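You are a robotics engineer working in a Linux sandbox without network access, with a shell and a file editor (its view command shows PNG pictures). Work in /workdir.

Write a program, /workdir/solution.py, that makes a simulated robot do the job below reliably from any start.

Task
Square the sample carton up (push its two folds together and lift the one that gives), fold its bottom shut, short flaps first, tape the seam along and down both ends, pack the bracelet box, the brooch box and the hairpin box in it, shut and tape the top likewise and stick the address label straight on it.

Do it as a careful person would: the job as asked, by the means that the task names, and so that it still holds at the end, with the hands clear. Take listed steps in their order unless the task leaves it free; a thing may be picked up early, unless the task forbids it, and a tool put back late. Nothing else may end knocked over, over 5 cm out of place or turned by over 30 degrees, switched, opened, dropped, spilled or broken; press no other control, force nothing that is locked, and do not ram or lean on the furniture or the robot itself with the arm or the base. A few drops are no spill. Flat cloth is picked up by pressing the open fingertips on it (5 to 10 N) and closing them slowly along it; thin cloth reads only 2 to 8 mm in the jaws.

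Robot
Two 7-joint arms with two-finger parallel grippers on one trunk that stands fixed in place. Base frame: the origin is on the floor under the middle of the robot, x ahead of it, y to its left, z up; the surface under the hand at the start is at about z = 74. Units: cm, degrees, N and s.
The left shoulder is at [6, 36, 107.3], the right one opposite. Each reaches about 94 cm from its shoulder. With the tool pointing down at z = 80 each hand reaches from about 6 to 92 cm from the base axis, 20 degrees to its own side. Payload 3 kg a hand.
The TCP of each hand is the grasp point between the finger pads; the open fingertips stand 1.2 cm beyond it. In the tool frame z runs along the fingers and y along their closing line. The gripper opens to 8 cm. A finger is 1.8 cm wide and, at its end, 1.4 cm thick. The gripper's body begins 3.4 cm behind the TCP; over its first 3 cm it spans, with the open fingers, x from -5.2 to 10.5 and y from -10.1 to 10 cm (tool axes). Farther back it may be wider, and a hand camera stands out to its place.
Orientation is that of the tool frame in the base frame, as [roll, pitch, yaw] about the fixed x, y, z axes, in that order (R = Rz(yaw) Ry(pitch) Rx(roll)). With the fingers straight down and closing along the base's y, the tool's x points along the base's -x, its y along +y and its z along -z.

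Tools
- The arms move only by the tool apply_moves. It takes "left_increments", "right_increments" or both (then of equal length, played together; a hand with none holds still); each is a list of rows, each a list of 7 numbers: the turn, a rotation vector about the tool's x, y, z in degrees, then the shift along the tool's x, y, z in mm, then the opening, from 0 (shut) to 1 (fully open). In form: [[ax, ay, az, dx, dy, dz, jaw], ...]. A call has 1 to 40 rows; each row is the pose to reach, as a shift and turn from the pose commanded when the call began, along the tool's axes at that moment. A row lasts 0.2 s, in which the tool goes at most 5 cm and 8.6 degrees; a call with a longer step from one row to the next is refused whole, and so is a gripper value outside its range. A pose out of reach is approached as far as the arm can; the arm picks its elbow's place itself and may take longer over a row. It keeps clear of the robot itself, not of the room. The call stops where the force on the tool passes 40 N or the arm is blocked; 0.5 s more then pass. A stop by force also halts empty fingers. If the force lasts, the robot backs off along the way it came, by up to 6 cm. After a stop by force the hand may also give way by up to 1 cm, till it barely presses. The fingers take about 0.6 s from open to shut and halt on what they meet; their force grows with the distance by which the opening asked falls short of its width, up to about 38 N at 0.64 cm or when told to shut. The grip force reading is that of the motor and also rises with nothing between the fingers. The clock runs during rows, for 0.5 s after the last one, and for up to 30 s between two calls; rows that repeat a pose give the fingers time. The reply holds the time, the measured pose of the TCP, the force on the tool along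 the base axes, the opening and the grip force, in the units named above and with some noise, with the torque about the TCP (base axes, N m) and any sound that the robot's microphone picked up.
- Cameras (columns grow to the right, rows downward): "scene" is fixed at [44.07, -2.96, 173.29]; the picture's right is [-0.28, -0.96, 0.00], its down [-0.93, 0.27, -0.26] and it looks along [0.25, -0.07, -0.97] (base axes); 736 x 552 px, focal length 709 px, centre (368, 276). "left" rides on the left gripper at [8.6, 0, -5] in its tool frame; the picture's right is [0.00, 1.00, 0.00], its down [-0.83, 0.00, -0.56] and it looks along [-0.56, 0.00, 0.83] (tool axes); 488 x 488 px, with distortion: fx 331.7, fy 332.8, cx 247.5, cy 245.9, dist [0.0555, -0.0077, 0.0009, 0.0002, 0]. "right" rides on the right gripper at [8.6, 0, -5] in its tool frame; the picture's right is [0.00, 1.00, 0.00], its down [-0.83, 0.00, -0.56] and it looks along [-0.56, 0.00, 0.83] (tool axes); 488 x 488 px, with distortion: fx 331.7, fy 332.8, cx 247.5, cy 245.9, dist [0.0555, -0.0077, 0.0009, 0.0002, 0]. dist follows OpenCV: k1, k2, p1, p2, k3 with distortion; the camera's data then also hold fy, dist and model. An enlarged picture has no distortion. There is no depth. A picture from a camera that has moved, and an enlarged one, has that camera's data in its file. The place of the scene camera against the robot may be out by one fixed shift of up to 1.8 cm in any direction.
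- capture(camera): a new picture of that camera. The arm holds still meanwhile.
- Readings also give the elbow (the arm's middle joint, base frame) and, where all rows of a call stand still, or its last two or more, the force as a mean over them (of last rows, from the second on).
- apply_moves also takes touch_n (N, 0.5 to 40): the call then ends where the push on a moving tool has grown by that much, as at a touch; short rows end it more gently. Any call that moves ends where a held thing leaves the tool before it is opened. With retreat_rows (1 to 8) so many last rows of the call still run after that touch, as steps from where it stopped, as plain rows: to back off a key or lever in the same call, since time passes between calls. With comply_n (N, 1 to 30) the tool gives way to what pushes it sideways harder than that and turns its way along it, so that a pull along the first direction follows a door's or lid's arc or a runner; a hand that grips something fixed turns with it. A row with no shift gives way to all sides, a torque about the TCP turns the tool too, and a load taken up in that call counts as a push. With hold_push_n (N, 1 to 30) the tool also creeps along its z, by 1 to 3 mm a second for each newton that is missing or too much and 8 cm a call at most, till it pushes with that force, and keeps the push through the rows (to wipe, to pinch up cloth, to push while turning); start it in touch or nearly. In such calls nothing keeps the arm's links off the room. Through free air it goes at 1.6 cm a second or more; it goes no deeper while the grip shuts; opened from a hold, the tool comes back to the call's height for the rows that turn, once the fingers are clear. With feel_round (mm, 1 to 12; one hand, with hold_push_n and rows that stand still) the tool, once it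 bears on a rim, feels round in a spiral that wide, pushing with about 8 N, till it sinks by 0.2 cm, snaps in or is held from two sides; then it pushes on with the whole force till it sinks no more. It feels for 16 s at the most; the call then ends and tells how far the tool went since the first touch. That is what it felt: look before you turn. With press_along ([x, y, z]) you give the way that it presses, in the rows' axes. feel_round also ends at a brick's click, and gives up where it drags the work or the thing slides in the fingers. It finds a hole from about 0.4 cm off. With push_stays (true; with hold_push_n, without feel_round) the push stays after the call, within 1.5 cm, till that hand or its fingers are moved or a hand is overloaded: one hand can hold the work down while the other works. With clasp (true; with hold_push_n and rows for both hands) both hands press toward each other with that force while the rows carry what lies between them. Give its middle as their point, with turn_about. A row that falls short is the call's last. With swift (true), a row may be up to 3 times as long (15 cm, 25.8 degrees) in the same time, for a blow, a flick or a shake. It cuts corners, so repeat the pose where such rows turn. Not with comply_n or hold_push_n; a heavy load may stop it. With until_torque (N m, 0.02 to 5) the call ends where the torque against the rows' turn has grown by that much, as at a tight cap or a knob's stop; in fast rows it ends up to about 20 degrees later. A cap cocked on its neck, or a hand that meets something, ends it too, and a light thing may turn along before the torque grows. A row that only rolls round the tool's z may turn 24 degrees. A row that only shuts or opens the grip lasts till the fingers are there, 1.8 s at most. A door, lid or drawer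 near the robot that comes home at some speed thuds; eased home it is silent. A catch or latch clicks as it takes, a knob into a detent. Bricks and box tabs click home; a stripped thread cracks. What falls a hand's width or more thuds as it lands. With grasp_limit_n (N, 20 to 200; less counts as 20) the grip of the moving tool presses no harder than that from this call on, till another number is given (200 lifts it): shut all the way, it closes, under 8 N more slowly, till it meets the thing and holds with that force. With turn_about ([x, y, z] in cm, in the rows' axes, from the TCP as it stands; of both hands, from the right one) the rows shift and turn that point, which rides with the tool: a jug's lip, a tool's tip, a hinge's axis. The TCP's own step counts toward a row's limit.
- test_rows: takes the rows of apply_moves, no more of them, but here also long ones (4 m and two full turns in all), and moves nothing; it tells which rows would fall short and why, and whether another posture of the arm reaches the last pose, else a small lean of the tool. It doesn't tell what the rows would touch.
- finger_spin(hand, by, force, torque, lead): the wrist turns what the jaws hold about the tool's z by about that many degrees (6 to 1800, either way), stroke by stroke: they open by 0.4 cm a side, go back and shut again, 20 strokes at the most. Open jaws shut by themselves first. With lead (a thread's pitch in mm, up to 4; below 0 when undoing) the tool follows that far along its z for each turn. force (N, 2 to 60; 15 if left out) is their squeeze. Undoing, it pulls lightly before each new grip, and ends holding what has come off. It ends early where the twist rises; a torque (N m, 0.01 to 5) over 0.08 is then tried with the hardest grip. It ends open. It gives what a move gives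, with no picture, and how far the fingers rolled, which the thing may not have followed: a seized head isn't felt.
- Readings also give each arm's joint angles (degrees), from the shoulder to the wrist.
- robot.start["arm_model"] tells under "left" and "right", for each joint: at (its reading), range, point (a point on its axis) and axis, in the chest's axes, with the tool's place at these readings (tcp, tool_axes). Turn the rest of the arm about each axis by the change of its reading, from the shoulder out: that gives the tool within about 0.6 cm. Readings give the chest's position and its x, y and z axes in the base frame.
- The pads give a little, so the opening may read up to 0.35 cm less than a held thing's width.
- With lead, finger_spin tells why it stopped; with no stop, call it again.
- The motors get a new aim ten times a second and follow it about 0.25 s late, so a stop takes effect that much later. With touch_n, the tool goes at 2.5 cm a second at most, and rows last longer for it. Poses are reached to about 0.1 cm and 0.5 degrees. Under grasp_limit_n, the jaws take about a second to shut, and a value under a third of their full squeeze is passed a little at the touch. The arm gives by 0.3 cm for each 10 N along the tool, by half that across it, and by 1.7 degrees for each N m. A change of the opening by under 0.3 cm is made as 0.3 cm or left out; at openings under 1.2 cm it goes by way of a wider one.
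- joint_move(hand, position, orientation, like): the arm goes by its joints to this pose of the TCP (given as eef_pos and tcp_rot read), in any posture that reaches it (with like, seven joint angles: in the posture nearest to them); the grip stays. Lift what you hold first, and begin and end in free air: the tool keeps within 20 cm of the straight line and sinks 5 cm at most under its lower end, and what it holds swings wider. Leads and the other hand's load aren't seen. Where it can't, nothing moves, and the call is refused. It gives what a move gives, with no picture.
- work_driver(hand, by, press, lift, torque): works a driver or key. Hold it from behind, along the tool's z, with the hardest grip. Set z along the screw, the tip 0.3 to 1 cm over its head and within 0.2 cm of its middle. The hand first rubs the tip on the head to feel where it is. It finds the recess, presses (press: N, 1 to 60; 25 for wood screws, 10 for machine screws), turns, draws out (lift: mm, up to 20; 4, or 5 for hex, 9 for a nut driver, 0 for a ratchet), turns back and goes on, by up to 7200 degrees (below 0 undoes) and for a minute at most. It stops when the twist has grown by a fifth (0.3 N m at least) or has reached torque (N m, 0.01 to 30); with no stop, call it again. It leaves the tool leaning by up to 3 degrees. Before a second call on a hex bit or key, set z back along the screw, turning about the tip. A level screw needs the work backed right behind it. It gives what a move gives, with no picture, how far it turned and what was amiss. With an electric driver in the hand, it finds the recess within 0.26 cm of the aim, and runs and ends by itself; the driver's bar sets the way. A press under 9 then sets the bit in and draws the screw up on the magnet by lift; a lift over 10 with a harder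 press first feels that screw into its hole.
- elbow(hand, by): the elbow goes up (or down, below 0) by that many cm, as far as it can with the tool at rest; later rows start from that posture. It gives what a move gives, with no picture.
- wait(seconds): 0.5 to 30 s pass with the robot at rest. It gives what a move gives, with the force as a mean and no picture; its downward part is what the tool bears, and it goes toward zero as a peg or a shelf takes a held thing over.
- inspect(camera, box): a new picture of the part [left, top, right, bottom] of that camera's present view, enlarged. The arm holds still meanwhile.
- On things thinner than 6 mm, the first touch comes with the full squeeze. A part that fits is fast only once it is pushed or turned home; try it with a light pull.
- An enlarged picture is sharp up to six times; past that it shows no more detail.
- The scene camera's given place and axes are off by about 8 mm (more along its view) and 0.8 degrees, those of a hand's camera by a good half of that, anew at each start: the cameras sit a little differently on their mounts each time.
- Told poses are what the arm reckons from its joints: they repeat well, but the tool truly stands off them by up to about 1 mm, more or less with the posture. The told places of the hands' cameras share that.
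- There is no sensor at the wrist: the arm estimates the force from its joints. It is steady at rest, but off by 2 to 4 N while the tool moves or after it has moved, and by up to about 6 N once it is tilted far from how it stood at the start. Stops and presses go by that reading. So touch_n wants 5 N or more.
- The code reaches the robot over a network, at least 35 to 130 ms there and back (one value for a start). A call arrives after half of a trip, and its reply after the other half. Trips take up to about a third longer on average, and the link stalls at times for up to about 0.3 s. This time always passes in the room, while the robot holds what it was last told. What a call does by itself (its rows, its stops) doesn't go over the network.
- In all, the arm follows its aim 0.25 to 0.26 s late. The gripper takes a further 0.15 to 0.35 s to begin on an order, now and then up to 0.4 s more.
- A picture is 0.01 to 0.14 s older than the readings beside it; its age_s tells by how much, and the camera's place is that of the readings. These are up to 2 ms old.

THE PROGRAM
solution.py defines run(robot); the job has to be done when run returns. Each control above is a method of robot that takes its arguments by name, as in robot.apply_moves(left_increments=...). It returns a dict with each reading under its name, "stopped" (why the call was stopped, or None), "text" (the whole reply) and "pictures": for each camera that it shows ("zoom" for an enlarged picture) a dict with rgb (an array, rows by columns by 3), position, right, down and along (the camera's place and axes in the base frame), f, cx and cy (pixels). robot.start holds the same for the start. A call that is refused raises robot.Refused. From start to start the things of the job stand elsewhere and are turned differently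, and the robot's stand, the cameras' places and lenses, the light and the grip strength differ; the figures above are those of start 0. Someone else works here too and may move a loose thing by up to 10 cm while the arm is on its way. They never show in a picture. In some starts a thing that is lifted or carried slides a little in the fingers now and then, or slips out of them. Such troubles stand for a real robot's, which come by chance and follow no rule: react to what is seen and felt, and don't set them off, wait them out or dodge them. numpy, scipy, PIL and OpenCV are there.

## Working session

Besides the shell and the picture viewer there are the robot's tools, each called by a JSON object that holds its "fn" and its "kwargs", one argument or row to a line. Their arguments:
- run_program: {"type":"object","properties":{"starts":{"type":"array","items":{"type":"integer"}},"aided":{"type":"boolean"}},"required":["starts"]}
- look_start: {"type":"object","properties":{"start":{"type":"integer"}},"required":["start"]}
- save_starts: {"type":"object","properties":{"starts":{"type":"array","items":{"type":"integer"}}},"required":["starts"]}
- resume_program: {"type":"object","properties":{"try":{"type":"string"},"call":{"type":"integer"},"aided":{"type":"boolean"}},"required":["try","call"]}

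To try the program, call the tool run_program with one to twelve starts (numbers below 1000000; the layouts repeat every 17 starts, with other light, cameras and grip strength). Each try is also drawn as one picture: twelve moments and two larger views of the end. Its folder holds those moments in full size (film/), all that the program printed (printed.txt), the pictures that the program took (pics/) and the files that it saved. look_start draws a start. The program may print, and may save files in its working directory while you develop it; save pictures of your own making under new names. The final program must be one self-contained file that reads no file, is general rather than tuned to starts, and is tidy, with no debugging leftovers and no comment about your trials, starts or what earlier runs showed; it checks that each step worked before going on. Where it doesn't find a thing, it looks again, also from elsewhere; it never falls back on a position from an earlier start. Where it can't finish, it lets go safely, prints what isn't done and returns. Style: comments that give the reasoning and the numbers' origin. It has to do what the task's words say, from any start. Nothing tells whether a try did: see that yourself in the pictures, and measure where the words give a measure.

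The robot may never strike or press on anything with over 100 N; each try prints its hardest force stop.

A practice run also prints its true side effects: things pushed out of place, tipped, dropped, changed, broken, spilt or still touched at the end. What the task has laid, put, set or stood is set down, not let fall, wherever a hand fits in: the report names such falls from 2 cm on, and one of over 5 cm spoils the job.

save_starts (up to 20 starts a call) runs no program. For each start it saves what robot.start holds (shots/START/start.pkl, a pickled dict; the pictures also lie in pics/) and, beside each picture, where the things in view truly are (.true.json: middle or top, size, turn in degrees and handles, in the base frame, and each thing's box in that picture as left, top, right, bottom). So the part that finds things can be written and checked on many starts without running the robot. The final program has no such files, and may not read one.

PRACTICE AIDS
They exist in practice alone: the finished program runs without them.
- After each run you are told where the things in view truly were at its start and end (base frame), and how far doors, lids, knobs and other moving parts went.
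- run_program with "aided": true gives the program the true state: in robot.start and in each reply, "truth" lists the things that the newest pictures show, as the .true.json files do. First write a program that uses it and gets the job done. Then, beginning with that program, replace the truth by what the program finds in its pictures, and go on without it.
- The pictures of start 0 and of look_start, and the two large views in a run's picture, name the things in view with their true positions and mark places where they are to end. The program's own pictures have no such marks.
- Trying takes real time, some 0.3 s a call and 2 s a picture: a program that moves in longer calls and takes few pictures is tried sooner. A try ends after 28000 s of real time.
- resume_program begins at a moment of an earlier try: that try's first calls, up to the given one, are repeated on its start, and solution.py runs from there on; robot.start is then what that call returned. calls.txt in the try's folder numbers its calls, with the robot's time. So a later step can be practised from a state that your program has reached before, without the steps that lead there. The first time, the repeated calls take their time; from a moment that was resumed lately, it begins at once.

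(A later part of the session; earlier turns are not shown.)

```bash
cd /workdir && sed -n 346,680p src/d_job.py
```

```text
    def lies_in_place(self, distance, angle):
        return np.linalg.norm(self.carton.c - self.flat_place) < distance and abs(wrap(self.carton.heading + 90)) < angle

    def open_tube(self):
        """Push the two folds together and lift the right one, which gives, until the creases have taken a set."""
        arms = self.arms
        self.view_carton()
        if not self.lies_in_place(2.5, 7):
            return
        k = self.carton
        h, R = k.a, upright(-k.a)
        # The left fingertips reach down to the table; the right ones meet only the upper layer's edge.
        def beside(distance, up=0):
            return {'right': Pose(k.c + distance * h + (76 + up) * Z, R, 4.8),
                    'left': Pose(k.c - distance * h + (75.25 + up) * Z, R, 4.8)}
        arms.hop(beside(21.3, 4), 100)
        arms.move(beside(21.3), step=1)
        if not arms.move(beside(18), step=0.3, touch_n=8):
            raise Snag('the folds are not between the hands')
        fold = level(arms.pose('left').p + arms.pose('right').p) / 2 - 18.5 * h + TABLE * Z

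        # A TCP is 0.8 cm from the fold that it touches; 0.8 cm further in, the hands push with 20 N.
        def right(angle, squeeze, up):
            corner = fold + 22 * h + CARD * Z + 15 * (cosd(angle) * h + sind(angle) * Z)
            return Pose(corner + (0.8 - squeeze + CARD * sind(angle)) * h + up * Z, R)

        def left(angle, squeeze, lean):
            back = CARD * sind(angle) + 0.8 * cosd(lean) + 0.9 * sind(lean) - squeeze
            return Pose(fold - back * h + (0.05 + TIP * cosd(lean) + 0.6 * sind(lean)) * Z, tool(h, lean, -h))
        # The wall's angle, the squeeze, the left hand's lean away from the rising wall, the right TCP over its fold.
        arc = ((2, .8, 0, 1.12), (6, .8, 0, 1.12), (14, .8, 0, 1.1), (22, .4, 0, 1.0), (35, .25, 5, .7),
               (45, .25, 12, .5), (55, .25, 20, .3), (68, .25, 21, .3))
        for part, step in ((arc[:1], 0.3), (arc[1:], 0.6)):
            arms.move({'right': [right(angle, squeeze, up) for angle, squeeze, _, up in part],
                       'left': [left(angle, squeeze, lean) for angle, squeeze, lean, _ in part]},
                      step=step, turn=2, settle=2)
        arms.go('right', [right(angle, -0.3, 1) for angle in (55, 45, 35, 25)] + [right(20, -2, 1)], step=0.7)
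        arms.move({'left': arms.aim['left'] + (10 * Z - 2 * h), 'right': arms.aim['right'] + 10 * Z})
        self.carton = replace(k, c=level(fold) + 18 * h, skew=20)
        self.view_carton('skew')
        if self.carton.skew < 10:
            raise Snag('the carton has not opened')

    def stand_tube(self):
        """Take the upper bottom flap by its edge; the tube then hangs bottom up and is stood on its top flaps."""
        arms, k = self.arms, self.carton
        e = k.n
        # 1 cm right of the tube's middle, so that it hangs level.
        edge = k.c + 1 * k.a - (WALL / 2 + FLAP) * e + (k.height + 0.8) * Z

        def at(inward, z, lean, gap):
            return Pose(level(edge) + inward * e + z * Z, tool(e, lean, -k.a), gap)
        arms.park('right', high=104)
        arms.hop({'left': at(-2, edge[2], 45, OPEN)}, 100)
        arms.go('left', at(3.3, edge[2], 45, OPEN), step=1)
        arms.go('left', [at(3.3, 84, 55, 4), at(3.0, 87, 60, 1.6)], step=1, turn=3)
        arms.grip('left', 0)
        if not 0.05 < arms.width('left') < 0.8:
            raise Snag('the flap is not between the fingers')
        a, n, skew = direction(self.SEAM), direction(self.SEAM + 90), 28
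        goal = Pose(self.work_place + WIDE / 2 * n - 6 * a, upright(-a))
        standing = Carton(self.work_place + WIDE / 2 * (n - direction(self.SEAM + skew)), self.SEAM, 'bottom up', skew)
        self.next_carton, self.put_down = standing, functools.partial(self.lower, 'left')
        arms.go('left', [at(8, 97, 30, None), goal.at_height(101)], step=2, turn=4)
        self.lower('left')
        arms.grip('left', 2)
        arms.shift('left', 7 * Z)
        self.carton = standing
        self.view_carton('skew')

    def lower(self, *hands):
        """Bring the held carton straight down until it stands."""
        arms, self.put_down = self.arms, None
        drop = min(arms.aim[hand].p[2] for hand in hands) - TABLE - 4
        arms.move({hand: arms.aim[hand] + (-drop * Z) for hand in hands}, step=0.3, touch_n=6)

    def push_short_flap(self, hand, k, aside):
        """Fold a bottom short flap in with open jaws, then stay behind its wall as a fence."""
        m = k.inward(hand)
        hinge = k.c - 11 * m + k.rim * Z

        def at(inward, up, lean):
            return Pose(hinge + aside * k.n + inward * m + up * Z, tool(m, lean, -Z), OPEN)
        self.arms.go(hand, [at(-1.8, -0.5, 48), at(-1.8, 4, 52), at(0.8, 3.6, 62), at(2, 2, 63), at(2, 0.6, 55),
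                            at(2, 0.2, 52), at(1.8, -0.3, 48)], step=0.7, turn=3)
        self.arms.wait(4)
        self.arms.go(hand, [at(1.5, 3.5, 50), at(-3, 3, 50), at(-3, -2, 50), at(-1.8, -2, 50)], step=1.5)

    def square_up(self):
        """The right hand holds the far wall by its flap, the left swings the end wall square and a little past.

        The tube would spring back; the first short flap, once it is in, keeps it square.
        """
        arms, was = self.arms, self.carton
        a, n = was.a, was.n
        k = replace(was, c=was.c + WIDE / 2 * (direction(was.heading + was.skew) - n), skew=90)
        pinch = Pose(k.c + WIDE / 2 * n + 2 * a + (k.height - 1.7) * Z, tool(-a, 25, Z), 2.4)

        def wall(angle, off=0):
            along, normal = -direction(k.heading + angle), direction(k.heading + angle - 90)
            corner = k.c + 7.5 * n - 11 * a
            return Pose(corner + 7.2 * along - (1.8 + off) * normal + (k.rim - 2.2) * Z, tool(normal, 45, -Z), OPEN)
        arms.hop({'left': wall(was.skew, 3.5).at_height(108), 'right': pinch + (5 * Z + 2 * a)}, 110, {'left': self.ELBOW_IN})
        arms.go('right', pinch, step=1)
        arms.grip('right', 0)
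        if not 0.05 < arms.width('right') < 0.8:
            raise Snag('the far flap is not between the fingers')
        arms.go('left', wall(was.skew, 3.5))
        arms.go('left', [wall(angle) for angle in np.linspace(was.skew, 108, 9)], step=1, turn=3)
        arms.wait(6)
        arms.go('left', [wall(100), wall(90)], step=1, turn=3)
        self.push_short_flap('left', k, 0.4)
        arms.grip('right', 2.4)
        arms.hop({'right': Pose(k.c + 14.5 * a + k.rim * Z, tool(-a, 48, -Z), OPEN)}, 110)
        self.push_short_flap('right', k, 0)
        arms.move({hand: arms.aim[hand] + (-3 * k.inward(hand)) for hand in HANDS})
        self.carton = replace(k, skew=87.4).folded(left=65, right=65)
        self.view_carton(*SHORT_FLAPS)

    def stands_in_place(self):
        return np.linalg.norm(self.carton.c - self.work_place) < 3.5 and abs(wrap(self.carton.heading - self.SEAM)) < 6

    def slide_carton(self, to=None):
        """Take the standing carton between the hands by its end walls and slide it, as a rule back to the workplace."""
        arms = self.arms
        self.view_carton()
        k = self.carton
        goal = replace(k, c=self.work_place, heading=self.SEAM) if to is None else replace(k, c=to)

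        def both(k, off):
            return {hand: tip_at(k.c - (11.36 + off) * k.inward(hand) + (k.rim - 2.5) * Z, tool(k.inward(hand), 50, -Z), -0.9, OPEN)
                    for hand in HANDS}
        arms.hop(both(k, 2.5), 106, {'left': self.ELBOW_IN})
        arms.move(both(k, -0.25), step=0.5)      # about 6 N
        way = [both(replace(k, c=k.c + t * (goal.c - k.c), heading=k.heading + t * wrap(goal.heading - k.heading)), -0.25)
               for t in np.linspace(0, 1, 9)]
        self.next_carton = goal
        arms.move({hand: [poses[hand] for poses in way] for hand in HANDS}, step=1, turn=3, settle=2)
        arms.move(both(goal, 3), step=0.7)
        self.carton = goal
        self.view_carton()

    # ------------------------------------------------------------ flaps

    def crease_short_flaps(self):
        """Fold both short flaps so far past level that they rest there.

        A crease keeps about two thirds of the angle that it is held at for some seconds. Each hand
        straddles an end wall and closes its inner finger on it, with the flap in between. The top flaps
        come from farther back and lack the walls' friction, so they are pressed closer.
        """
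        arms, k = self.arms, self.carton
        closest = 1.3 if k.stage == 'bottom up' else 1.0

        def both(inner, up, gap=OPEN):
            poses = {}
            for hand in ('right', 'left'):
                m = k.inward(hand)
                # The cameras are on the near side, turned outward a little to clear each other.
                camera = -k.n * cosd(12) - m * sind(12)
                poses[hand] = Pose(k.c + (inner - gap / 2 - 11) * m + (k.rim + up) * Z, tool(m, 8, camera), gap)
            return poses

        def follow(*points, **options):
            poses = [both(*point) for point in points]
            arms.move({hand: [pose[hand] for pose in poses] for hand in HANDS}, **options)
        if min(k.flaps[side] for side in SHORT_FLAPS) < 40:
            arms.hop(both(-2.8, 4.2), k.rim + 20)
            follow((-0.5, 4.0), (1.4, 3.4), (2.4, 2.0), step=0.8)
        else:
            arms.hop(both(2.4, 6), k.rim + 20)
        follow((2.4, -2.2), step=0.8, settle=2)
        follow((1.3, -2.2, 3.2), (closest, -2.2, 2 * closest + 0.6), step=0.8, settle=6)
        arms.wait(8)
        follow((2.3, -2.2), step=1, settle=5)
        follow((2.3, 6), step=1, settle=3)
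        self.carton = k.folded(left=100, right=100)
        self.view_carton(*SHORT_FLAPS)
        if min(self.carton.flaps[side] for side in SHORT_FLAPS) < 86:
            raise Snag('a short flap has sprung back')
        self.creased.add(k.stage)

    def spread_long_flaps(self):
        """Bend the long flaps outward, far past where they should rest, to make room for a hand."""
        arms = self.arms
        k = self.carton

        def both(angle, lean, inward=0, up=0):
            poses = {}
            for hand, side in (('right', 'near'), ('left', 'far')):
                m = k.inward(side)
                poses[hand] = tip_at(k.on_flap(side, angle, 5.5, 1) + (inward + 0.18) * m + up * Z, tool(m, lean, -m), 0.9, OPEN)
            return poses
        arms.hop(both(0, 25, 2, 4), 107)
        way = [both(0, 25, 2)] + [both(*step) for step in (
            (0, 25), (-20, 25), (-40, 25), (-60, 15), (-80, 8), (-100, 0), (-115, 0), (-130, 0))]
        arms.move({hand: [poses[hand] for poses in way] for hand in HANDS}, step=0.8, settle=2)
        arms.move(both(-60, 0, 0, 4))
        self.carton = k.folded(near=-75, far=-75)
        self.view_carton(*LONG_FLAPS)

    @staticmethod
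    def behind_flap(k, side, angle, along, out=4.8):
        """Open jaws on the outside of a long flap. They grip too well to slide, so they follow its arc."""
        m = k.inward(side)
        lean = float(np.interp(angle, (-30, 0, 90), (20, 25, 38)))
        R = tool(m, lean, -Z)
        if angle < -lean:       # the flap's edge lies on the fingers' sides
            point = k.on_flap(side, angle, FLAP, -1) + (FLAP - out) * R[:, 2]
        else:
            point = k.on_flap(side, angle, out, -1)
        return tip_at(point + along * k.a, R, float(np.interp(angle + lean, (70, 110), (-0.9, 0.9))), OPEN)

    def shut_long_flaps(self):
        """Shut both long flaps, one under each hand, then hold both down with the left hand alone."""
        arms, k = self.arms, self.carton
        sides = {'right': 'near', 'left': 'far'}

        def both(angle):
            return {'right': self.behind_flap(k, 'near', angle, 5.5), 'left': self.behind_flap(k, 'far', angle, 0)}
        start = min(k.flaps[side] for side in LONG_FLAPS) - 5
        outside = {hand: pose + (-2.5 * k.inward(sides[hand])) for hand, pose in both(start).items()}
        arms.hop(outside, k.rim + 18)
        way = [both(angle) for angle in np.linspace(start, 90, math.ceil((90 - start) / 15) + 1)]
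        # A short flap that stands too high would jam them, and would then have to be creased again.
        self.creased.discard(k.stage)
        arms.move({hand: [poses[hand] for poses in way] for hand in HANDS}, step=0.8, settle=2)
        self.creased.add(k.stage)
        self.carton = k.folded(near=40, far=40)
        arms.move({hand: pose + (-0.45 * Z) for hand, pose in both(90).items()}, step=0.3)
        arms.wait(8)

        # The left hand lets its flap rise and comes back from the left end, a finger on either side of the seam.
        def straddle(angle):
            return tip_at(k.on_flap('far', angle, 6, -1) - 8 * k.a - 1.7 * k.n, tool(k.a, 20, -k.a), 0.9, 3.4)
        back = [both(angle)['left'] for angle in (75, 60, 45, 30, 15)]
        arms.go('left', back + [back[-1] + (6 * Z + k.n)], step=1.5)
        arms.hop({'left': straddle(10) + 3 * Z}, k.rim + 18)
        arms.go('left', [straddle(angle) for angle in (10, 25, 40, 55, 70, 80, 90)], step=0.8)
        arms.shift('left', -0.6 * Z, step=0.3, settle=2)
        arms.go('right', [arms.aim['right'] + 1.5 * Z, arms.aim['right'] + (8 * Z - 5 * k.n)])
        self.carton, self.next_carton = k.folded(near=90, far=90), self.carton
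        self.view_carton(hands=['right'], apart=18)

    # ------------------------------------------------------------ the tape gun

    def gun_ready(self):
        """Whether the gun lies so that the right hand can take it for taping."""
        gun = self.gun
        return (on_its_plate(gun) and abs(gun.heading) < 40 and gun.p[0] > 40 and gun.p[1] < -44
                and self.arms.spare_reach('right', gun @ gun_grip()) > 0)

    def gun_in_place(self):
        return np.linalg.norm(self.gun.p - self.gun_home.p) < 2.5 and angle_between(self.gun.R, self.gun_home.R) < 10

    def grasp_handle(self, grip):
        """Look at the gun from above, again if it has moved, and shut the jaws on its handle."""
        arms = self.arms
        for attempt in range(4):
            arms.go('right', arms.within_reach('right', self.gun @ grip + 11 * Z), settle=2)
            was, self.gun = self.gun, self.eyes.gun(self.eyes.look('right'), self.gun)
            pose = self.gun @ grip
            if np.linalg.norm(self.gun.p - was.p) < 1.5:
                arms.go('right', pose + 4.5 * Z)
                if not arms.go('right', pose + 1.1 * Z, step=0.5, touch_n=8):
                    break
        else:
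            raise Snag("the fingers do not get down beside the gun's handle")
        arms.go('right', pose, step=0.3)
        arms.grip('right', 0, grasp_limit_n=200)
        if not 1.7 < arms.width('right') < 3.6:       # it measures 2.2 by 3.1
            raise Snag("the gun's handle is not between the fingers")

    def take_gun(self):
        # Leaning 2 degrees more and 0.2 cm deeper than it will hold it, the hand presses on the handle's tail.
        grip = Pose(vec(5.3, 0, -0.15), tool(X, 29, X), 4.8)
        pose = self.gun @ grip
        # Elbow out and wrist turned over: from the usual posture the last joint would not go far enough.
        bearing = heading_of(pose.p - SHOULDER['right'])
        self.arms.hop({'right': pose + 18 * Z}, 104, {'right': [bearing - 50, 45, 38, 120, -90, 10, bearing - 120 - self.gun.heading]})
        self.grasp_handle(grip)
        self.gun_home = self.gun_home or self.gun

    def gun_way(self, gun, grip):
        """The hand's way, in three legs, from just over a lying gun to upright beyond the carton's right end.

        The gun is heavy and might slip, so it stays 4.5 cm over the table, just enough to pass a gift box.
        It is drawn back from the leaflet before it swings round.
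        """
        k, start = self.carton, (gun @ grip).p
        stations = [(*start[:2], gun.heading, 0), (min(start[0], 57), max(start[1], -68), gun.heading, 27),
                    (58, -52, k.heading - 45, 35), (*(k.c + 25 * k.a)[:2], k.heading - 90, 90)]

        def pose(x, y, heading, pitch):
            R = turned(Z, heading) @ turned(Y, pitch)
            return Pose(vec(x, y, TABLE + 4.5 + (R @ (grip.p - NOSE_TIP))[2]), R @ grip.R)
        return [[pose(*values) for values in np.linspace(a, b, 6)] for a, b in itertools.pairwise(stations)]

    def carry_gun(self, legs):
        for leg in legs:
            self.arms.lower_elbow('right', 112)
            self.arms.go('right', leg)

    def lay_gun(self, grip, legs):
        """Take the held gun along a way and lay it down where it was first taken from."""
        arms, pose = self.arms, self.gun_home @ grip
        self.put_down = None
        self.carry_gun(legs)
        arms.go('right', pose + 1.5 * Z)
        arms.go('right', pose + (-1 * Z), step=0.3, touch_n=5)
        arms.grip('right', 4.8)
        arms.go('right', pose.opened(4.8) + 18 * Z, settle=2)
        self.gun = self.eyes.gun(self.eyes.look('right'), self.gun_home)

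    def put_gun_back(self):
        self.arms.park('left')
        self.take_gun()
        self.arms.shift('right', 4.5 * Z, step=1.5)
        self.lay_gun(gun_grip(), [[self.gun_home @ gun_grip() + 4.5 * Z]])

    def tail_grips(self, gun):
        """The ways to take a gun by the tail of its handle, each after the room that it leaves."""
        u, tail = unit(level(gun.R[:, 0])), gun.place(TAIL)
        tail[2] = max(tail[2], TABLE + TIP + 0.5)
        others, own = self.solids(but='gun'), [(gun @ pose, size) for pose, size in (HANDLE, GUN_BODY)]
        for lean, side in itertools.product((10, 0, 20, -10, 30, -25, 40), (-1, 1)):
            pose = Pose(tail, tool(u, lean, side * u), 4.8)
            hand = self.arms.outline('right', pose)
            room = min(self.room_for('right', pose, others), 2 * clearance(hand, own), 6 * (hand[:, 2].min() - TABLE), 2.5)
            yield room - abs(lean - 10) / 100, pose

    def gun_room(self, gun):
        return max(map(first, self.tail_grips(gun)))

    def free_gun(self):
```

```bash
cd /workdir && sed -n 681,989p src/d_job.py
```

```text
        """Slide a fallen gun by its roll toward the open part of the table.

        On edge it would only rock, so it is first tipped onto a side, onto the plate if there is room.
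        """
        gun, blocks = self.gun, self.solids(but='gun')
        roll, w = gun.place(ROLL), gun.R[:, 2]
        top = roll + min(2.4 / max(abs(w[2]), 0.01), 5.35 / max(np.linalg.norm(level(w)), 0.01)) * Z

        def tipping(shift):
            landing = ring(level(roll + shift) + GUN_LEVEL * Z, 5.35)
            return min(clearance(landing, blocks), self.eyes.margin(landing).min() - 3, 1) - 0.1 * shift @ w

        def sliding(shift):
            passing = min(clearance((gun + t * shift).place(GUN_OUTLINE), blocks) for t in (0.3, 0.6, 1))
            return (self.gun_room(gun + shift) + 2 * min(passing, 0.5) + min(self.eyes.margin(roll + shift) - 12, 0)
                    - 0.1 * np.linalg.norm(level(gun.p + shift) - (58, -55, 0)))
        if abs(w[2]) < 0.5:
            # The fingertips rise a little with the roll's rim as it tips.
            shift = self.pick([8 * side * unit(level(w)) + 0.6 * Z for side in (1, -1)], tipping)
        else:
            shift = self.pick([d * direction(heading) for d in (7, 14) for heading in range(0, 360, 20)], sliding)
        self.nudge(top, shift, blocks + [(gun @ HANDLE[0], HANDLE[1])])
        self.take_stock(1)

    def right_gun(self):
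        """Hang a fallen gun from the tail of its handle and lay it down again, plate down, where it can be taken."""
        arms, gun, blocks = self.arms, self.gun, self.solids(but='gun')
        _, pose = self.pick(self.tail_grips(gun), first)
        arms.give_way('left', pose.p)
        arms.hop({'right': pose + 14 * Z}, max(104, self.carton.height + 14))
        self.grasp_handle(gun.inverse() @ pose)
        length = NOSE_TIP[0] - TAIL[0] + 0.7      # it creeps a little in the jaws
        # It can only swing about the jaws' closing line. That settles on which side the camera must end.
        on_edge, closing = arms.width('right') > 2.65, gun.R.T @ pose.R[:, 1]
        facing = np.sign(closing[2] if on_edge else -closing[1])
        ahead = direction(0 if facing < 0 else -20)       # so the last joint has room
        camera = facing * ahead

        def rising(nose, angle, lean):
            """The hand holds the tail of a gun that stands on its nose, at this angle from the vertical."""
            back, up = length * sind(angle), length * cosd(angle) - NOSE_TIP[2] * sind(angle)
            return Pose(level(nose) - back * ahead + (TABLE + up) * Z, tool(ahead, lean, camera))
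        # The jaws' friction lifts the nose when it is still 20 to 40 degrees short of hanging straight.
        # The hand leans by the first figure, so that the gun hangs nearly straight once the hand is upright.
        held, u = arms.aim['right'], unit(level(gun.R[:, 0]))
        leaning = Pose(held.p + 8 * Z, tool(u, 20, level(held.R[:, 0])))
        arms.go('right', arms.column('right', held, leaning.p[2])
                + arms.column('right', leaning, max(gun.place(ROLLER)[2], TABLE + 3) + length), step=1)
        nose = max((vec(76, y, 0) for y in (-58, -66, -50, -74)),
                   key=lambda nose: min(3, clearance(nose + TABLE * Z + spots(-14 * X, 34, 20), blocks)))
        hanging = spots(0 * X, 16, 16, 4) + length * Z
        arms.carry('right', rising(nose - 8 * ahead, 0, 0) + 3 * Z, hanging, blocks)
        # Leaning the hand brings the nose ahead on whichever side it hung. On the arc that follows, the
        # nose comes down at the same spot whatever its angle.
        arms.go('right', [rising(nose, 0, 40) + 2 * Z] + [
            rising(nose, angle, np.interp(angle, (25, 55), (40, 12))) for angle in range(0, 91, 10)], step=1.5)
        laid = arms.aim['right']
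        if on_edge:
            # Taken across the plate, it now stands on its roller. Past 20 degrees it tips onto the plate.
            arms.go('right', Pose(laid.p + 1.5 * Z + 3 * np.cross(Z, ahead), turned(ahead, -35) @ laid.R), turn=3)
        arms.grip('right', OPEN)
        arms.go('right', [arms.aim['right'] + (-5 * arms.aim['right'].R[:, 2]), laid.opened(OPEN) + (16 * Z + 8 * ahead)], settle=2)
        self.gun = self.eyes.gun(self.eyes.look('right'), lying_at(
            nose - (length + TAIL[0]) * ahead + GUN_LEVEL * Z, heading_of(ahead)))

    # ------------------------------------------------------------ taping

    def check_tape(self):
        gaps = self.eyes.tape_gaps(self.view_carton(), self.carton)
        self.tape_checked = True
        if gaps:
            self.taped.remove(self.carton.stage)
            self.next_carton = self.carton.folded(near=40, far=40)
            raise Snag('there is no tape ' + ' or '.join(gaps))

    def tape_seam(self):
        """Roll the tape up the right end wall, along the seam and down the left end wall, and cut it there."""
        self.shut_long_flaps()
        arms, eyes, k = self.arms, self.eyes, self.carton
        top, grip = k.rim + 0.2, gun_grip()
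        self.next_carton = k.folded(near=40, far=40)

        def roller(s, up, lean=0):
            """The roller's axle s along the way from the middle and `up` over the top; the gun leans forward."""
            R = turned(-k.n, lean) @ np.column_stack([-Z, k.a, -k.n])
            return Pose(k.c - s * k.a + (top + up) * Z - R @ ROLLER, R) @ grip

        def way_back():
            """Clear of the carton, over its top if need be, and home by the legs that the gun has come."""
            held = arms.aim['right'] @ grip.inverse()
            legs = [leg[::-1] for leg in self.gun_way(self.gun_home, grip)[::-1]]
            s = (k.c - held.place(ROLLER)) @ k.a
            if held.p[1] < -44:
                return legs[2 if held.heading > -45 else 1:]
            if s < -11:
                return [[roller(-19, -3)]] + legs
            return [[roller(s + 3, 3.5, 30), roller(0, 3.5), roller(-19, 3.5)]] + legs
        self.take_gun()
        self.put_down = lambda: self.lay_gun(grip, way_back())
        arms.shift('right', 4.5 * Z, step=1.5)
        self.carry_gun(self.gun_way(self.gun, grip))
        arms.go('right', roller(-16, 0.8), settle=3)
        facing, own = eyes.look(*HANDS)
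        turn = eyes.gun_turn(facing, own.tool)
        grip = gun_grip(eyes.gun_slide(own, turn), turn)
        arms.go('right', roller(-15, -5.3, -10))
        # The axle is 12.55 from the middle when the roller touches an end wall; the rest is pressure. Sideways
        # the gun yields in the jaws at about 5 N, so the way leads ever deeper to keep that force up.
        arms.go('right', [roller(-13.2, -5.3, -10), roller(-11.1, -5.3, -10)], step=0.4, settle=2)
        arms.go('right', roller(-10.4, -0.7, -10), step=0.4, settle=1)
        # The roller would catch on the flaps' edge: it passes 0.5 cm over it and then comes down.
        arms.go('right', [roller(-12.2, -0.3, -5), roller(-12.2, 0.8), roller(-11.6, 1.8), roller(-10.6, 1.8)], step=0.4)
        arms.go('right', roller(-10.6, 1.0), step=0.3, settle=2)
        arms.go('right', roller(-2, 1.0), step=0.7)

        # The tape now holds the flaps. The left hand clears the way and steadies the carton from the far side.
        hold = Pose(k.c - 2 * k.a + 6.3 * k.n + (top + 1.5) * Z, tool(-k.n, 35, -Z), 4.8)
        arms.go('left', [arms.aim['left'] + 6 * Z, replace(arms.aim['left'], p=k.c - 16 * k.a + 14 * k.n + (top + 12) * Z)])
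        arms.swing('left', hold + (6 * Z + 3 * k.n), [-20, 60, 50, 80, 20, 90, -110])
        arms.go('left', hold + 1 * Z)
        arms.go('left', hold + (-1 * Z), step=0.4, settle=2)
        grip = gun_grip(eyes.gun_slide(*eyes.look('right'), turn), turn)
        # The blade trails the roller: the gun leans forward to keep it off the wall, and back again to cut.
        # Leaning, it yields in the jaws, so the roller goes well past the edge before it comes down.
        arms.go('right', [roller(3, 1, 20), roller(9, 1, 50)], step=1, turn=3)
        arms.go('right', [roller(11.5, 1, 55), roller(13.4, 0.8, 62), roller(13.2, -0.6, 66), roller(11.6, -0.8, 66),
                          roller(11.2, -2, 66), roller(11, -5, 66)], step=0.4, turn=2, settle=2)
        arms.go('right', [roller(11.4, -5, 54), roller(11.5, -5, 46), roller(11.9, -5, 30)], step=0.5, turn=2, settle=2)
        self.taped.add(k.stage)
        self.tape_checked, self.next_carton = False, None
        arms.go('right', roller(15, -5, 30), step=0.5)
        arms.shift('left', 8 * Z + 3 * k.n)
        self.lay_gun(grip, way_back())

    def turn_over(self):
        """Clamp the end walls between the open hands and roll the carton over about its seam."""
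        arms, k = self.arms, self.carton
        held = 84.5         # a little below the weight's middle, clear of the walls' lower edge
        stood = TABLE + k.rim + CARD - held

        def both(c, z, roll, pitch, off=0):
            poses = {}
            for hand in ('right', 'left'):
                m, edge = k.inward(hand), 0.9 * np.sign(pitch)
                R = tool(m, 90 - pitch, Z)
                # 0.5 cm inside the wall's face gives a clamping force of about 12 N.
                p = (0.5 - 11.36 - off) * m + edge * Z - R @ vec(edge, 0, TIP)
                poses[hand] = Pose(c + z * Z, turned(k.a, roll)) @ Pose(p, R, OPEN)
            return poses
        arms.hop(both(k.c, held, 0, 26, 5), 106, {'right': [9, 46, -8, 94, 56, 88, 32], 'left': [16, 24, 16, 136, 144, 41, 8]})
        arms.move(both(k.c, held, 0, 26), step=0.5, settle=2)
        to = self.work_place
        turned_over = Carton(to, k.heading, 'upright', 180 - k.skew)
        self.next_carton, self.put_down = turned_over, functools.partial(self.lower, *HANDS)
        way = [both(k.c, held + 4, 0, 20)] + [both(to, 94, roll, 0) for roll in (0, 60, 120, 180)] + [both(to, stood + 3, 180, -40)]
        arms.move({hand: [poses[hand] for poses in way] for hand in HANDS}, step=2, turn=6)
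        arms.move(both(to, stood - 0.3, 180, -40), step=0.15, touch_n=6)
        self.put_down = None
        arms.move({hand: arms.aim[hand] + (-3 * k.inward(hand)) for hand in HANDS}, step=0.7)
        self.carton = turned_over
        self.view_carton()

    # ------------------------------------------------------------ label

    def label_grip(self):
        # Any flatter than 50 degrees from the vertical, the hand's body would meet the table.
        R = tool(X, 50, Y)
        return self.label @ Pose(vec(1.6 - LABEL[0] / 2, 0, 0.3) - TIP * R[:, 2], R, 3.6)

    def room_at_label(self, shift=0 * X):
        """What the shut carton, so shifted, leaves of the room that the hand needs before the label."""
        k, pose = self.carton, self.label_grip()
        hand = np.vstack([self.arms.outline('left', pose + back * self.label.R[:, 0]) for back in (0, -3, -6)])
        return clearance(hand, [(lying_at(k.c + shift + (TABLE + 5) * Z, k.heading), vec(LONG, WIDE, WALL) + CARD)])

    def make_room_at_label(self):
        """Slide the shut carton aside by as little as will do."""
        self.view_carton()
        k, others = self.carton, self.solids(but='carton')

        def merit(shift):
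            outline = lying_at(k.c + shift + TABLE * Z, k.heading).place(spots(0 * X, LONG, WIDE))
            return min(self.room_at_label(shift), self.eyes.margin(outline).min() + 2, clearance(outline, others), 3)
        shift = max((d * direction(heading) for d in range(3, 22, 2) for heading in range(-180, -44, 15)), key=merit)
        self.nudge(k.c + (k.rim + CARD / 2) * Z, shift, others, OPEN)
        self.carton = replace(k, c=k.c + shift)
        self.view_carton()

    def stick_label(self):
        """Peel the label off by its overhang and lay it, far end first, along the top's far flap."""
        arms = self.arms
        arms.park('right')
        pose, u = self.label_grip(), self.label.R[:, 0]
        arms.hop({'left': pose + (9 * Z - 6 * u)}, 102, {'left': [-heading_of(pose.p - SHOULDER['left']) - 40, 58, 48, 95, -125, 35, 12]})
        for attempt in range(3):
            was, self.label = self.label, self.eyes.label(self.eyes.look('left'), self.label)
            pose, u = self.label_grip(), self.label.R[:, 0]
            if self.room_at_label() < 0.5:
                return
            if np.linalg.norm(self.label.p - was.p) < 1.5:
                break
            arms.go('left', pose + (9 * Z - 6 * u), settle=2)
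        arms.go('left', pose + (1 * Z - 4 * u))
        arms.go('left', pose, step=1)
        arms.grip('left', 0)
        arms.go('left', [pose.opened(0) + rise for rise in (2 * Z, 5 * Z + u, 9 * Z + 2 * u, 15 * Z + 2 * u)], step=1)
        self.view_carton(hands=['right'], apart=22)
        k = self.carton
        top = k.rim + CARD / 2

        def lay(along, up, gap=0):
            return Pose(k.c + WIDE / 4 * k.n + along * k.a + (top + up) * Z, tool(k.a, 50, k.n), gap)

        def dab(along, up, lean):
            return tip_at(k.c + WIDE / 4 * k.n + along * k.a + (top + up) * Z, tool(-k.a, lean, k.a), 0.9 * (lean > 0), 3.2)
        # Its free end hangs 7.2 cm ahead of the TCP and 8.6 cm below it.
        arms.go('left', lay(-1.7, 13))
        arms.go('left', [lay(-1.7, 8.8), lay(-2, 8.2), lay(-3.2, 6), lay(-4.4, 4), lay(-5, 2.6)], step=0.7)
        # The glue holds the lower finger too: the right hand pins the label while the left one pulls away.
        arms.go('right', [dab(8, 8, 20), dab(4, 1, 20)])
        arms.go('right', dab(4, -0.4, 20), step=0.4, settle=2)
        arms.grip('left', 1)
        arms.go('left', [lay(-6.5, 2.8, 1), lay(-8.5, 3.5, 1), lay(-12, 8, 1), lay(-14, 14, 1)], step=0.5)
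        arms.park('left')
        for along in (4.6, 2.3, 0, -2.3, -4.6):
            arms.go('right', [arms.aim['right'] + 2 * Z, dab(along, 1.5, 0)])
            arms.go('right', dab(along, -0.3, 0), step=0.5, settle=3)
        self.eyes.stuck_label(self.view_carton(), lying_at(k.c + WIDE / 4 * k.n + top * Z, k.heading))
        self.labelled = True

    # ------------------------------------------------------------ all of it

    def next_step(self):
        """What the state of the things calls for."""
        k = self.carton
        astray = self.gun_home and not self.gun_in_place()
        if astray and not self.gun_ready():
            return self.right_gun if self.gun_room(self.gun) > 1 else self.free_gun
        if self.boxes_on_edge():
            return self.tip_box
        if not self.tape_checked:
            return self.check_tape
        if astray and 'upright' in self.taped:
            return self.put_gun_back
        if k.stage != 'upright' and self.boxes_in_the_way():
            return self.clear_workplace
        if k.stage == 'lying':
            return self.drag_flat if not self.lies_in_place(2.5, 7) else self.open_tube if k.skew < 10 else self.stand_tube
        if 'upright' in self.taped:
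            return None if self.labelled else self.stick_label if self.room_at_label() > 0.5 else self.make_room_at_label
        if k.skew < 80:
            return self.square_up
        if not self.stands_in_place():
            return self.slide_carton
        if k.stage in self.taped:
            return self.turn_over
        if k.stage == 'upright' and self.boxes:
            return self.spread_long_flaps if max(k.flaps[side] for side in LONG_FLAPS) > -50 else self.pack
        return self.tape_seam if k.stage in self.creased else self.crease_short_flaps

    def let_go(self):
        """Set down what is held, open the jaws, and draw the hands back and up."""
        arms = self.arms
        put_down, self.put_down = self.put_down, None
        if put_down and not arms.dropped:
            with contextlib.suppress(*self.troubles):
                put_down()
        arms.dropped = False
        for hand in HANDS:
            with contextlib.suppress(*self.troubles):
                arms.grip(hand, min(OPEN, arms.width(hand) + 2), grasp_limit_n=200)
                if arms.aim[hand].p[2] < 104:
                    arms.shift(hand, -4 * arms.aim[hand].R[:, 2], step=1)
                    arms.rise(110, hand)
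            if arms.aim[hand].p[2] < 104:
                with contextlib.suppress(*self.troubles):
                    arms.unwind(hand, 110)

    def left_undone(self):
        parts = {'shutting and taping the bottom': 'bottom up' in self.taped,
                 **{f'packing the {name} box': name in self.packed for name in BOXES},
                 'shutting and taping the top': 'upright' in self.taped, 'sticking the label on': self.labelled}
        return [part for part, done in parts.items() if not done]

    def do(self, step):
        step()

    def work(self):
        """Work through the steps; after a setback let go, look round and go on from what is seen."""
        for setbacks in range(16):
            try:
                self.take_stock(setbacks)
                for _ in range(30):
                    step = self.next_step()
                    if not step:
                        return
                    self.do(step)
            except self.troubles as trouble:
                print('Setback:', trouble)
                self.let_go()


def run(robot):
    job = Job(robot)
    job.work()
    with contextlib.suppress(*job.troubles):
        job.arms.park(*HANDS)
    undone = job.left_undone()
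    print('Not done: ' + ', '.join(undone) + '.' if undone else 'The carton is packed, taped and labelled.')
```

```bash
cd /workdir && cat dev.py; cat tools/full.sh tools/res.sh tools/bad.sh tools/story.sh tools/ed.py tools/vis.py; ls tools
```

```text
"""dev driver: logging, comparison with truth, dumps, resume"""
import sys, pickle, os, traceback, time, builtins
sys.path.insert(0,'/workdir')
src=''.join(open(f'/workdir/src/{f}').read() for f in sorted(os.listdir('/workdir/src')) if f.endswith('.py'))
if not os.path.exists('/workdir/prog.py') or open('/workdir/prog.py').read()!=src: open('/workdir/prog.py','w').write(src)
import prog as P
from prog import *
np.set_printoptions(precision=2, suppress=True, linewidth=150)
class D: q=[]; live=False; n=0; truth={}; seen={}; step=''; last=None
def log(*a):
    if D.live:
        with open('log.txt','a') as f: builtins.print(*a, file=f)
def fmt(v,n=1): return '['+' '.join(f'{x:.{n}f}' for x in v)+']'
WATCH=('blue tape gun','label feeder','bracelet box','brooch box','hairpin box','sample carton')
def note(rep):
    for t in rep.get('truth') or []:
        k=t['name'].replace('sample carton ',''); old=D.truth.get(k)
        if k in WATCH and old and np.linalg.norm(np.subtract(t['centre'],old['centre']))>1.5: log(f"#  moved {k} {fmt(old['centre'])} y{old['yaw']:.0f} (#{D.seen[k]}) -> {fmt(t['centre'])} y{t['yaw']:.0f} t{t['tilt']}")
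        D.truth[k]=t; D.seen[k]=D.n
_call=P.Arms.call
def call(self,control,**kw):
    D.n+=1
    try: rep=_call(self,control,**kw)
    except self.robot.Refused as e: log(f'#{D.n} REFUSED {control}',e); D.n-=1; raise
    if control in ('apply_moves','joint_move','wait','elbow'):
        hs=[h for h in HANDS if h+'_increments' in kw or kw.get('hand')==h] or HANDS
        o=''
        for h in hs:
            o+=f" {h[0].upper()}{fmt(self.pose(h).p)} F{fmt(self.force(h),0)} w{self.width(h):.1f}"+(f"/{rep[h+'_grip_force']:.0f}" if rep[h+'_grip_force']>3 else '')
            q=np.array(rep[h+'_joint angles']); lo=np.array([-164,-99,-164,6,-164,-33,-209]); hi=np.array([164,99,164,174,164,179,119])
            if control in ('joint_move','elbow') or np.minimum(q-lo,hi-q).min()<8 or (D.q and h in D.q): o+=' q'+fmt(q,0)+f" el{rep[h+'_elbow'][2]:.0f}"
        extra=[l[:170] for l in rep['text'].split('\n') if not l.startswith(('left_','right_','clock','chest','left joints','right joints','stop','truth'))]
        log(f"#{D.n} {control[0]}{o}",(rep['stopped'] or '')[8:110],*extra)
    note(rep)
    return rep
P.Arms.call=call
def fresh(k): return D.seen.get(k,-9)>=D.n-3
def tpose(t,off=0): return lying_at(t['centre'],t['yaw']+off)
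def true_box(name,guess=None): return tpose(D.truth[name+' box'],90)
def true_gun():
    t=D.truth['blue tape gun']; h,c=vec(*t['handles'][0]),vec(*t['centre']); yaw=t['yaw']; best=None
    for pitch in range(-60,61):
        for sg in (1,-1):
            cr=cosd(t['tilt'])/cosd(pitch)
            if abs(cr)>1.002: continue
            R=turned(Z,yaw)@turned(Y,pitch)@turned(X,sg*math.degrees(math.acos(np.clip(cr,-1,1)))); e=np.linalg.norm(h+R@vec(9.3,1.7,0)-c)
            e+=max(0,73.7-min((h+R@p)[2]-r for p,r in ((ROLLER,1.2),(vec(-5.7,0,0),1))))
            if best is None or e<best[0]: best=e,R
    return Pose(h,best[1])
def rpy(g): return fmt(Rotation.from_matrix(g.R).as_euler('xyz',degrees=True),0)
def true_held(tl):
    t=D.truth['blue tape gun']; h,c=tl.inverse().place([t['handles'][0],t['centre']]); u=unit((c-h)*(1,0,1)); v=-Y
    return Pose((h+c-9.3*u)/2*(1,0,1),np.column_stack([u,v,np.cross(u,v)])).inverse()
def true_label(): return tpose(D.truth['address label'],90)
def true_carton(g):
    t=D.truth['sample carton']; a=direction(t['yaw']); n=np.cross(Z,a)
    sk=[(D.seen[k],v(D.truth[k]['now'])) for k,v in (('left wall',lambda x:x),('right wall',lambda x:x),('back wall',lambda x:180-x)) if k in D.truth]
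    sk=max(sk)[1] if sk else 2
    c=level(t['centre'])
    if g.stage=='lying': return replace(g,c=c+7.5*cosd(sk)*a,heading=t['yaw'],skew=sk)
    w='bottom' if g.stage=='bottom up' else 'top'
    names=dict(left='left',right='right',near='front',far='back') if w=='bottom' else dict(left='left',right='right',near='back',far='front')
    fl={s:(D.truth[f'{k} {w} flap']['now'] if fresh(f'{k} {w} flap') else g.flaps[s]) for s,k in names.items()}
    if w=='bottom': c=c+7.5*direction(t['yaw']+sk)+0.18*n
    else: sk=180-sk; c=c-7.5*direction(t['yaw']+sk)-0.18*n
    return replace(g,c=c,heading=t['yaw'],skew=sk,flaps=fl)
def show(k): return f"{k.stage[:3]} {fmt(k.c[:2])} h{k.heading:.1f} sk{k.skew:.0f} "+' '.join(f'{s[0]}{v:.0f}' for s,v in k.flaps.items() if k.stage!='lying')
def dump(kind,views,**kw):
    if not D.live: return
    ps=[]
    for v in views:
        d=dict(v.data); d['png']=cv2.imencode('.png',d.pop('rgb'))[1]; d.pop('truth',None); ps.append(d)
    os.makedirs('looks',exist_ok=True)
    pickle.dump(dict(kind=kind,step=D.step,pictures=ps,truth={k:v for k,v in D.truth.items() if fresh(k)},**kw),open(f'looks/{D.n:04d}_{kind}.pkl','wb'))
_vi=P.View.__init__
def vi(self,picture,hand,tl,cam): _vi(self,picture,hand,tl,cam); self.data={**picture,'hand':hand,'tool':(tl.p,tl.R,tl.gap)}
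P.View.__init__=vi
_acc=P.Eyes.accept
def acc(self,what,found,*a): D.last=found; return _acc(self,what,found,*a)
P.Eyes.accept=acc
def tell(what,p,truth,key,period=360,more=''):
    o=f'e{D.last.edges:.2f} c{D.last.colour:.2f}'; bad=False
    try:
        t=truth(); t=lying_at(t.c,t.heading) if isinstance(t,Carton) else t
        d=(t.R.T@(p.p-t.p))[:2]; a=wrap(p.heading-t.heading,period); bad=fresh(key) and (np.abs(d).max()>0.6 or abs(a)>2.5)
        o=f"err{fmt(d)} {a:.1f} "+o+('' if fresh(key) else ' stale')+(f" tilt{D.truth[key]['tilt']}" if D.truth[key]['tilt'] not in(0,90,180) else '')
    except KeyError: pass
    log('!!' if bad else '  ',what,o,more)
def guarded(f):
    def g(self,*a,**k):
        try: return f(self,*a,**k)
        except Snag as e:
            if D.step!='stock' or f.__name__ not in('lying_carton','carton','box'): log('!! unseen',e,f'e{D.last.edges:.2f} c{D.last.colour:.2f} #{D.n}' if D.last else '')
            raise
    return g
def T(f):
    try: return f()
    except KeyError: return None
class Eyes2(P.Eyes):
    def calibrate(self,views):
        dump('survey',views); pickle.dump(D.truth,open('looks/survey_truth.pk','wb')); super().calibrate(views); pickle.dump(self.cameras,open('cameras.pk','wb'))
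    @guarded
    def gun(self,views,guess=None):
        t=T(true_gun); dump('gun' if guess else 'stock',views,guess=guess,true=t)
        r=super().gun(views,guess); tell(f'gun {fmt(r.p[:2])} {rpy(r)}',r,true_gun,'blue tape gun'); return r
    @guarded
    def fallen_gun(self,views):
        t=T(true_gun); dump('stock',views,guess=None,true=t)
        if t: log('   true gun',fmt(t.p),rpy(t),'' if fresh('blue tape gun') else 'stale')
        r=super().fallen_gun(views); tell(f'gun {fmt(r.p)} {rpy(r)}',r,true_gun,'blue tape gun',more=f's{D.last.score:.0f}'); return r
    @guarded
    def label(self,views,guess=None):
        if guess: dump('label',views,guess=guess,true=T(true_label))
        r=super().label(views,guess); tell(f'label {fmt(r.p[:2])} {r.heading:.0f}',r,true_label,'address label'); return r
    @guarded
    def box(self,name,views,guess=None,*a):
        if guess: dump('box',views,guess=guess,true=T(lambda:true_box(name)),name=name)
        r=super().box(name,views,guess,*a); tell(f'{name} {fmt(r.p[:2])} {r.heading:.0f}',r,lambda:true_box(name),name+' box',180); return r
    @guarded
    def fallen_box(self,name,views):
        r=super().fallen_box(name,views); t=D.truth.get(name+' box')
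        log('!!' if t and (r.R[2,2]<.5)!=(60<t['tilt']<120) else '  ','fallen',name,fmt(r.p),rpy(r),t and (t['centre'],t['tilt'])); return r
    @guarded
    def lying_carton(self,views,skew):
        r=super().lying_carton(views,skew); tell('carton '+show(r),lying_at(r.c,r.heading),lambda:true_carton(r),'sample carton'); return r
    @guarded
    def carton(self,views,guess,loose=()):
        t=T(lambda:true_carton(guess)); dump('carton',views,guess=guess,true=t,loose=loose); r=super().carton(views,guess,loose)
        tell('carton '+show(r),lying_at(r.c,r.heading),lambda:true_carton(r),'sample carton',more='true '+' '.join(f"{(t.skew if n=='skew' else t.flaps[n]):.0f}" for n in loose) if t and loose else ''); return r
    @guarded
    def gun_turn(self,view,hand):
        dump('gunturn',[view],hand=hand,true=T(lambda:true_held(hand))); r=super().gun_turn(view,hand); log(f'   gun turn {r:.1f} e{D.last.edges:.2f}'); return r
    @guarded
    def gun_slide(self,view,turn):
        t=T(lambda:true_held(view.tool)); dump('gunslide',[view],true=t,turn=turn); s=super().gun_slide(view,turn); r=gun_grip(s,turn); sl=lambda g: math.degrees(math.asin(g.R[0,2]))
        if t: e=t.place(r.inverse().place(ROLLER))-ROLLER
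        log('!!' if t and (abs(e[0])>.3 or abs(e[2])>.7) else '  ',f'gun slide {s:.2f} e{D.last.edges:.2f}',round(sl(r),1),*(['true',fmt(t.p,2),round(sl(t),1),'roller err',fmt(e)] if t else [])); return s
    @guarded
    def stuck_label(self,views,guess):
        dump('stuck',views,guess=guess); r=super().stuck_label(views,guess); q=guess.inverse()@r
        tell(f'stuck {fmt(q.p[:2])} {q.heading:.1f}',r,true_label,'address label',180); return r
class Halt(Exception): pass
class Job2(P.Job):
    count=0; until=None; most=99
    def do(self,step):
        pickle.dump(dict(n=D.n,truth=D.truth,seen=D.seen,aim=self.arms.aim,job={k:v for k,v in self.__dict__.items() if k not in('arms','eyes','troubles','until','most','random') and not callable(v)},eyes={k:v for k,v in self.eyes.__dict__.items() if k!='arms'}),open(f'state{self.count}.pk','wb'))
        D.step=step.__name__
        if self.until and D.step==self.until[0]:
            self.until[1]-=1
            if self.until[1]<=0: raise Halt()
        log(f'STEP {self.count} {D.step} call {D.n}'); self.count+=1
        step()
    def take_stock(self,setbacks):
        if D.resumed: D.resumed=False; return
        D.step='stock'; super().take_stock(max(setbacks,int(self.carton is not None)))
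    def let_go(self):
        e=sys.exc_info()[1]; tb=[f for f in traceback.extract_tb(e.__traceback__) if f.filename.endswith('prog.py')]
        log(f'!! SETBACK #{D.n}',str(e)[:140],' '.join(f'{f.name}:{f.lineno}' for f in tb[1:3]))
        self.most-=1
        if self.most<0: raise Halt()
        super().let_go()
    def note_packed(self,names,views):
        dump('packed',views,names=list(names),carton=self.carton); k=self.carton; names=list(names)
        super().note_packed(names,views)
        for name in names:
          if name+' box' in D.truth:
            t=D.truth[name+' box']; d=vec(*t['centre'])-k.c
            log('!!' if (name in self.packed)!=(abs(d@k.a)<11 and abs(d@k.n)<7.5) else '  ','packed',name in self.packed,name,round(d@k.a,1),round(d@k.n,1),t['centre'][2],round(wrap(t['yaw']+90-k.heading,180)),t['tilt'])
def drive(robot,state=None,first=0,until=None,most=3,patch=None,at=None):
    D.live=True; D.n=0; D.truth={}; D.seen={}; D.resumed=bool(state); D.last=None
    job=Job2(robot); job.eyes=Eyes2(job.arms); job.most=most
    if until: n,_,c=until.partition(':'); job.until=[n,int(c or 1)]
    if state:
        s=pickle.load(open(f'/workdir/runs/{state}/state{first}.pk','rb')); D.n=s['n']; D.truth=s['truth']; D.seen=s['seen']
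        job.__dict__.update(s['job']); job.eyes.__dict__.update(s['eyes']); job.arms.aim=s['aim']; pickle.dump(job.eyes.cameras,open('cameras.pk','wb')); open('parent','w').write(state)
    if at: D.n=at; D.resumed=False; job.arms.aim={h:job.arms.pose(h) for h in HANDS}
    note(robot.start)
    if patch: patch(job)
    try:
        job.work(); job.arms.park(*HANDS); log('DONE',D.n,job.left_undone())
    except Halt: log('HALT',D.n)
    except Exception as e: log('!! CRASH',repr(e)[:200],''.join(traceback.format_tb(e.__traceback__)[-3:]))
#!/bin/bash
# full.sh [until[:n]] [most setbacks]
printf "import sys; sys.path.insert(0,'/workdir')\nimport dev\ndef run(robot): dev.drive(robot,until='$1',most=${2:-3})\n" > /workdir/solution.py
cd /workdir; python3 -c "import dev"
#!/bin/bash
# res.sh run step [until] [most]: write a resuming solution.py and tell the call
r=$(basename $(ls -d /workdir/runs/$1 | tail -1))
printf "import sys; sys.path.insert(0,'/workdir')\nimport dev\ndef run(robot): dev.drive(robot,state='$r',first=$2,until='$3',most=${4:-1})\n" > /workdir/solution.py
echo $r $(python3 -c "
import sys,pickle; sys.path.insert(0,'/workdir'); import dev
print(pickle.load(open('/workdir/runs/$r/state$2.pk','rb'))['n'])")
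#!/bin/bash
# bad.sh run_glob: only the troubles
for r in $(ls -d /workdir/runs/$1* | sort -V); do echo "== $(basename $r) $(grep -c ^STEP $r/log.txt) steps; $(grep ^STEP $r/log.txt | tail -1); $(tail -1 $r/log.txt | cut -c1-80)"; grep -E "^!!|passed its limit" $r/log.txt | cut -c1-${2:-170} | head -${3:-12}; done
#!/bin/bash
r=$(ls -d /workdir/runs/${1}* | sort -V | tail -1); basename $r; grep -E "^(!!|STEP|HALT|DONE|   true gun|   gun \[|#[0-9]+ REF)" $r/log.txt | grep -v "SETBACK.*dropped" | cut -c1-${3:-130} | head -${2:-70}
"""tiny edit helper: with Ed('d_job') as f: f.sub(a,b)"""
class Ed:
    def __init__(s,n): s.p=n if '/' in n else f'/workdir/src/{n}.py'; s.s=open(s.p).read()
    def __enter__(s): return s
    def __exit__(s,t,*a):
        if t is None: open(s.p,'w').write(s.s)
    def sub(s,a,b):
        assert s.s.count(a)==1,(s.s.count(a),a); s.s=s.s.replace(a,b)
    def span(s,a,b,new):
        assert s.s.count(a)==1,(s.s.count(a),a); i=s.s.index(a); j=s.s.index(b,i) if b else len(s.s); s.s=s.s[:i]+new+s.s[j:]
import sys,os,pickle,glob,time; sys.path.insert(0,'/workdir')
import dev
from prog import *
import prog as P
from builtins import print
fmt=dev.fmt
def load(f,eyes):
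    d=pickle.load(open(f,'rb')); vs=[]
    for p in d['pictures']:
        p['rgb']=cv2.imdecode(p['png'],1); vs.append(P.View(p,p['hand'],Pose(*p['tool']),eyes.cameras[p['hand']]))
    d['views']=vs; return d
ALIAS={'069_start4':'067_start4','070_start4':'067_start4','073_start4':'067_start4'}
def eyes_for(run,fresh=False):
    run=ALIAS.get(run,run)
    while os.path.exists(f'/workdir/runs/{run}/parent'): run=open(f'/workdir/runs/{run}/parent').read()
    e=P.Eyes(None); f=f'/workdir/runs/{run}/cameras.pk'
    d=load(glob.glob(f'/workdir/runs/{run}/looks/*_survey.pkl')[0],e)
    if os.path.exists(f) and not fresh: [e.cameras[h].__dict__.update(c.__dict__) for h,c in pickle.load(open(f,'rb')).items()]
    else: e.calibrate(d['views']); pickle.dump(e.cameras,open(f,'wb'))
    e.find_table(d['views']); return e,d
def sheet(ims,cols,name='m1',scale=1):
    ims=[np.clip(i,0,255).astype(np.uint8) for i in ims]; h=max(i.shape[0] for i in ims); w=max(i.shape[1] for i in ims)
    ims=[cv2.copyMakeBorder(i,0,h-i.shape[0],0,w-i.shape[1],cv2.BORDER_CONSTANT) for i in ims]
    while len(ims)%cols: ims.append(ims[0]*0)
    m=np.vstack([np.hstack(ims[i:i+cols]) for i in range(0,len(ims),cols)])
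    cv2.imwrite(f'/workdir/view/{name}.jpg',cv2.resize(m,None,fx=scale,fy=scale,interpolation=cv2.INTER_AREA)[...,::-1],[1,90])

def draw(v,shape,colour=(0,255,255),im=None,s=2):
    im=cv2.resize(np.clip(v.rgb*1.2,0,255).astype(np.uint8),None,fx=s,fy=s,interpolation=cv2.INTER_CUBIC) if im is None else im
    a,b=shape.strokes(); ok=~shape.hides((a+b)/2,v.pose.p)
    for p in v.project((a+b)[ok]/2): cv2.circle(im,tuple(np.round(((p+.5)*s-.5)*8).astype(int).clip(-99999,99999).tolist()),10,colour,-1,cv2.LINE_AA,3)
    return im
bad.sh
brief.sh
drop.sh
dry.py
ed.py
ends.py
full.sh
gunk.py
gunk2.py
gunk3.py
gunk4.py
gunrect.py
k.py
labk.py
last.sh
lay2.py
layouts.py
log.sh
look.py
montage.py
nulltest.py
pics.py
res.sh
sheet.py
stocks.py
story.sh
t_carve.py
t_fallen.py
t_gun6.py
t_looks.py
t_survey.py
vis.py
```

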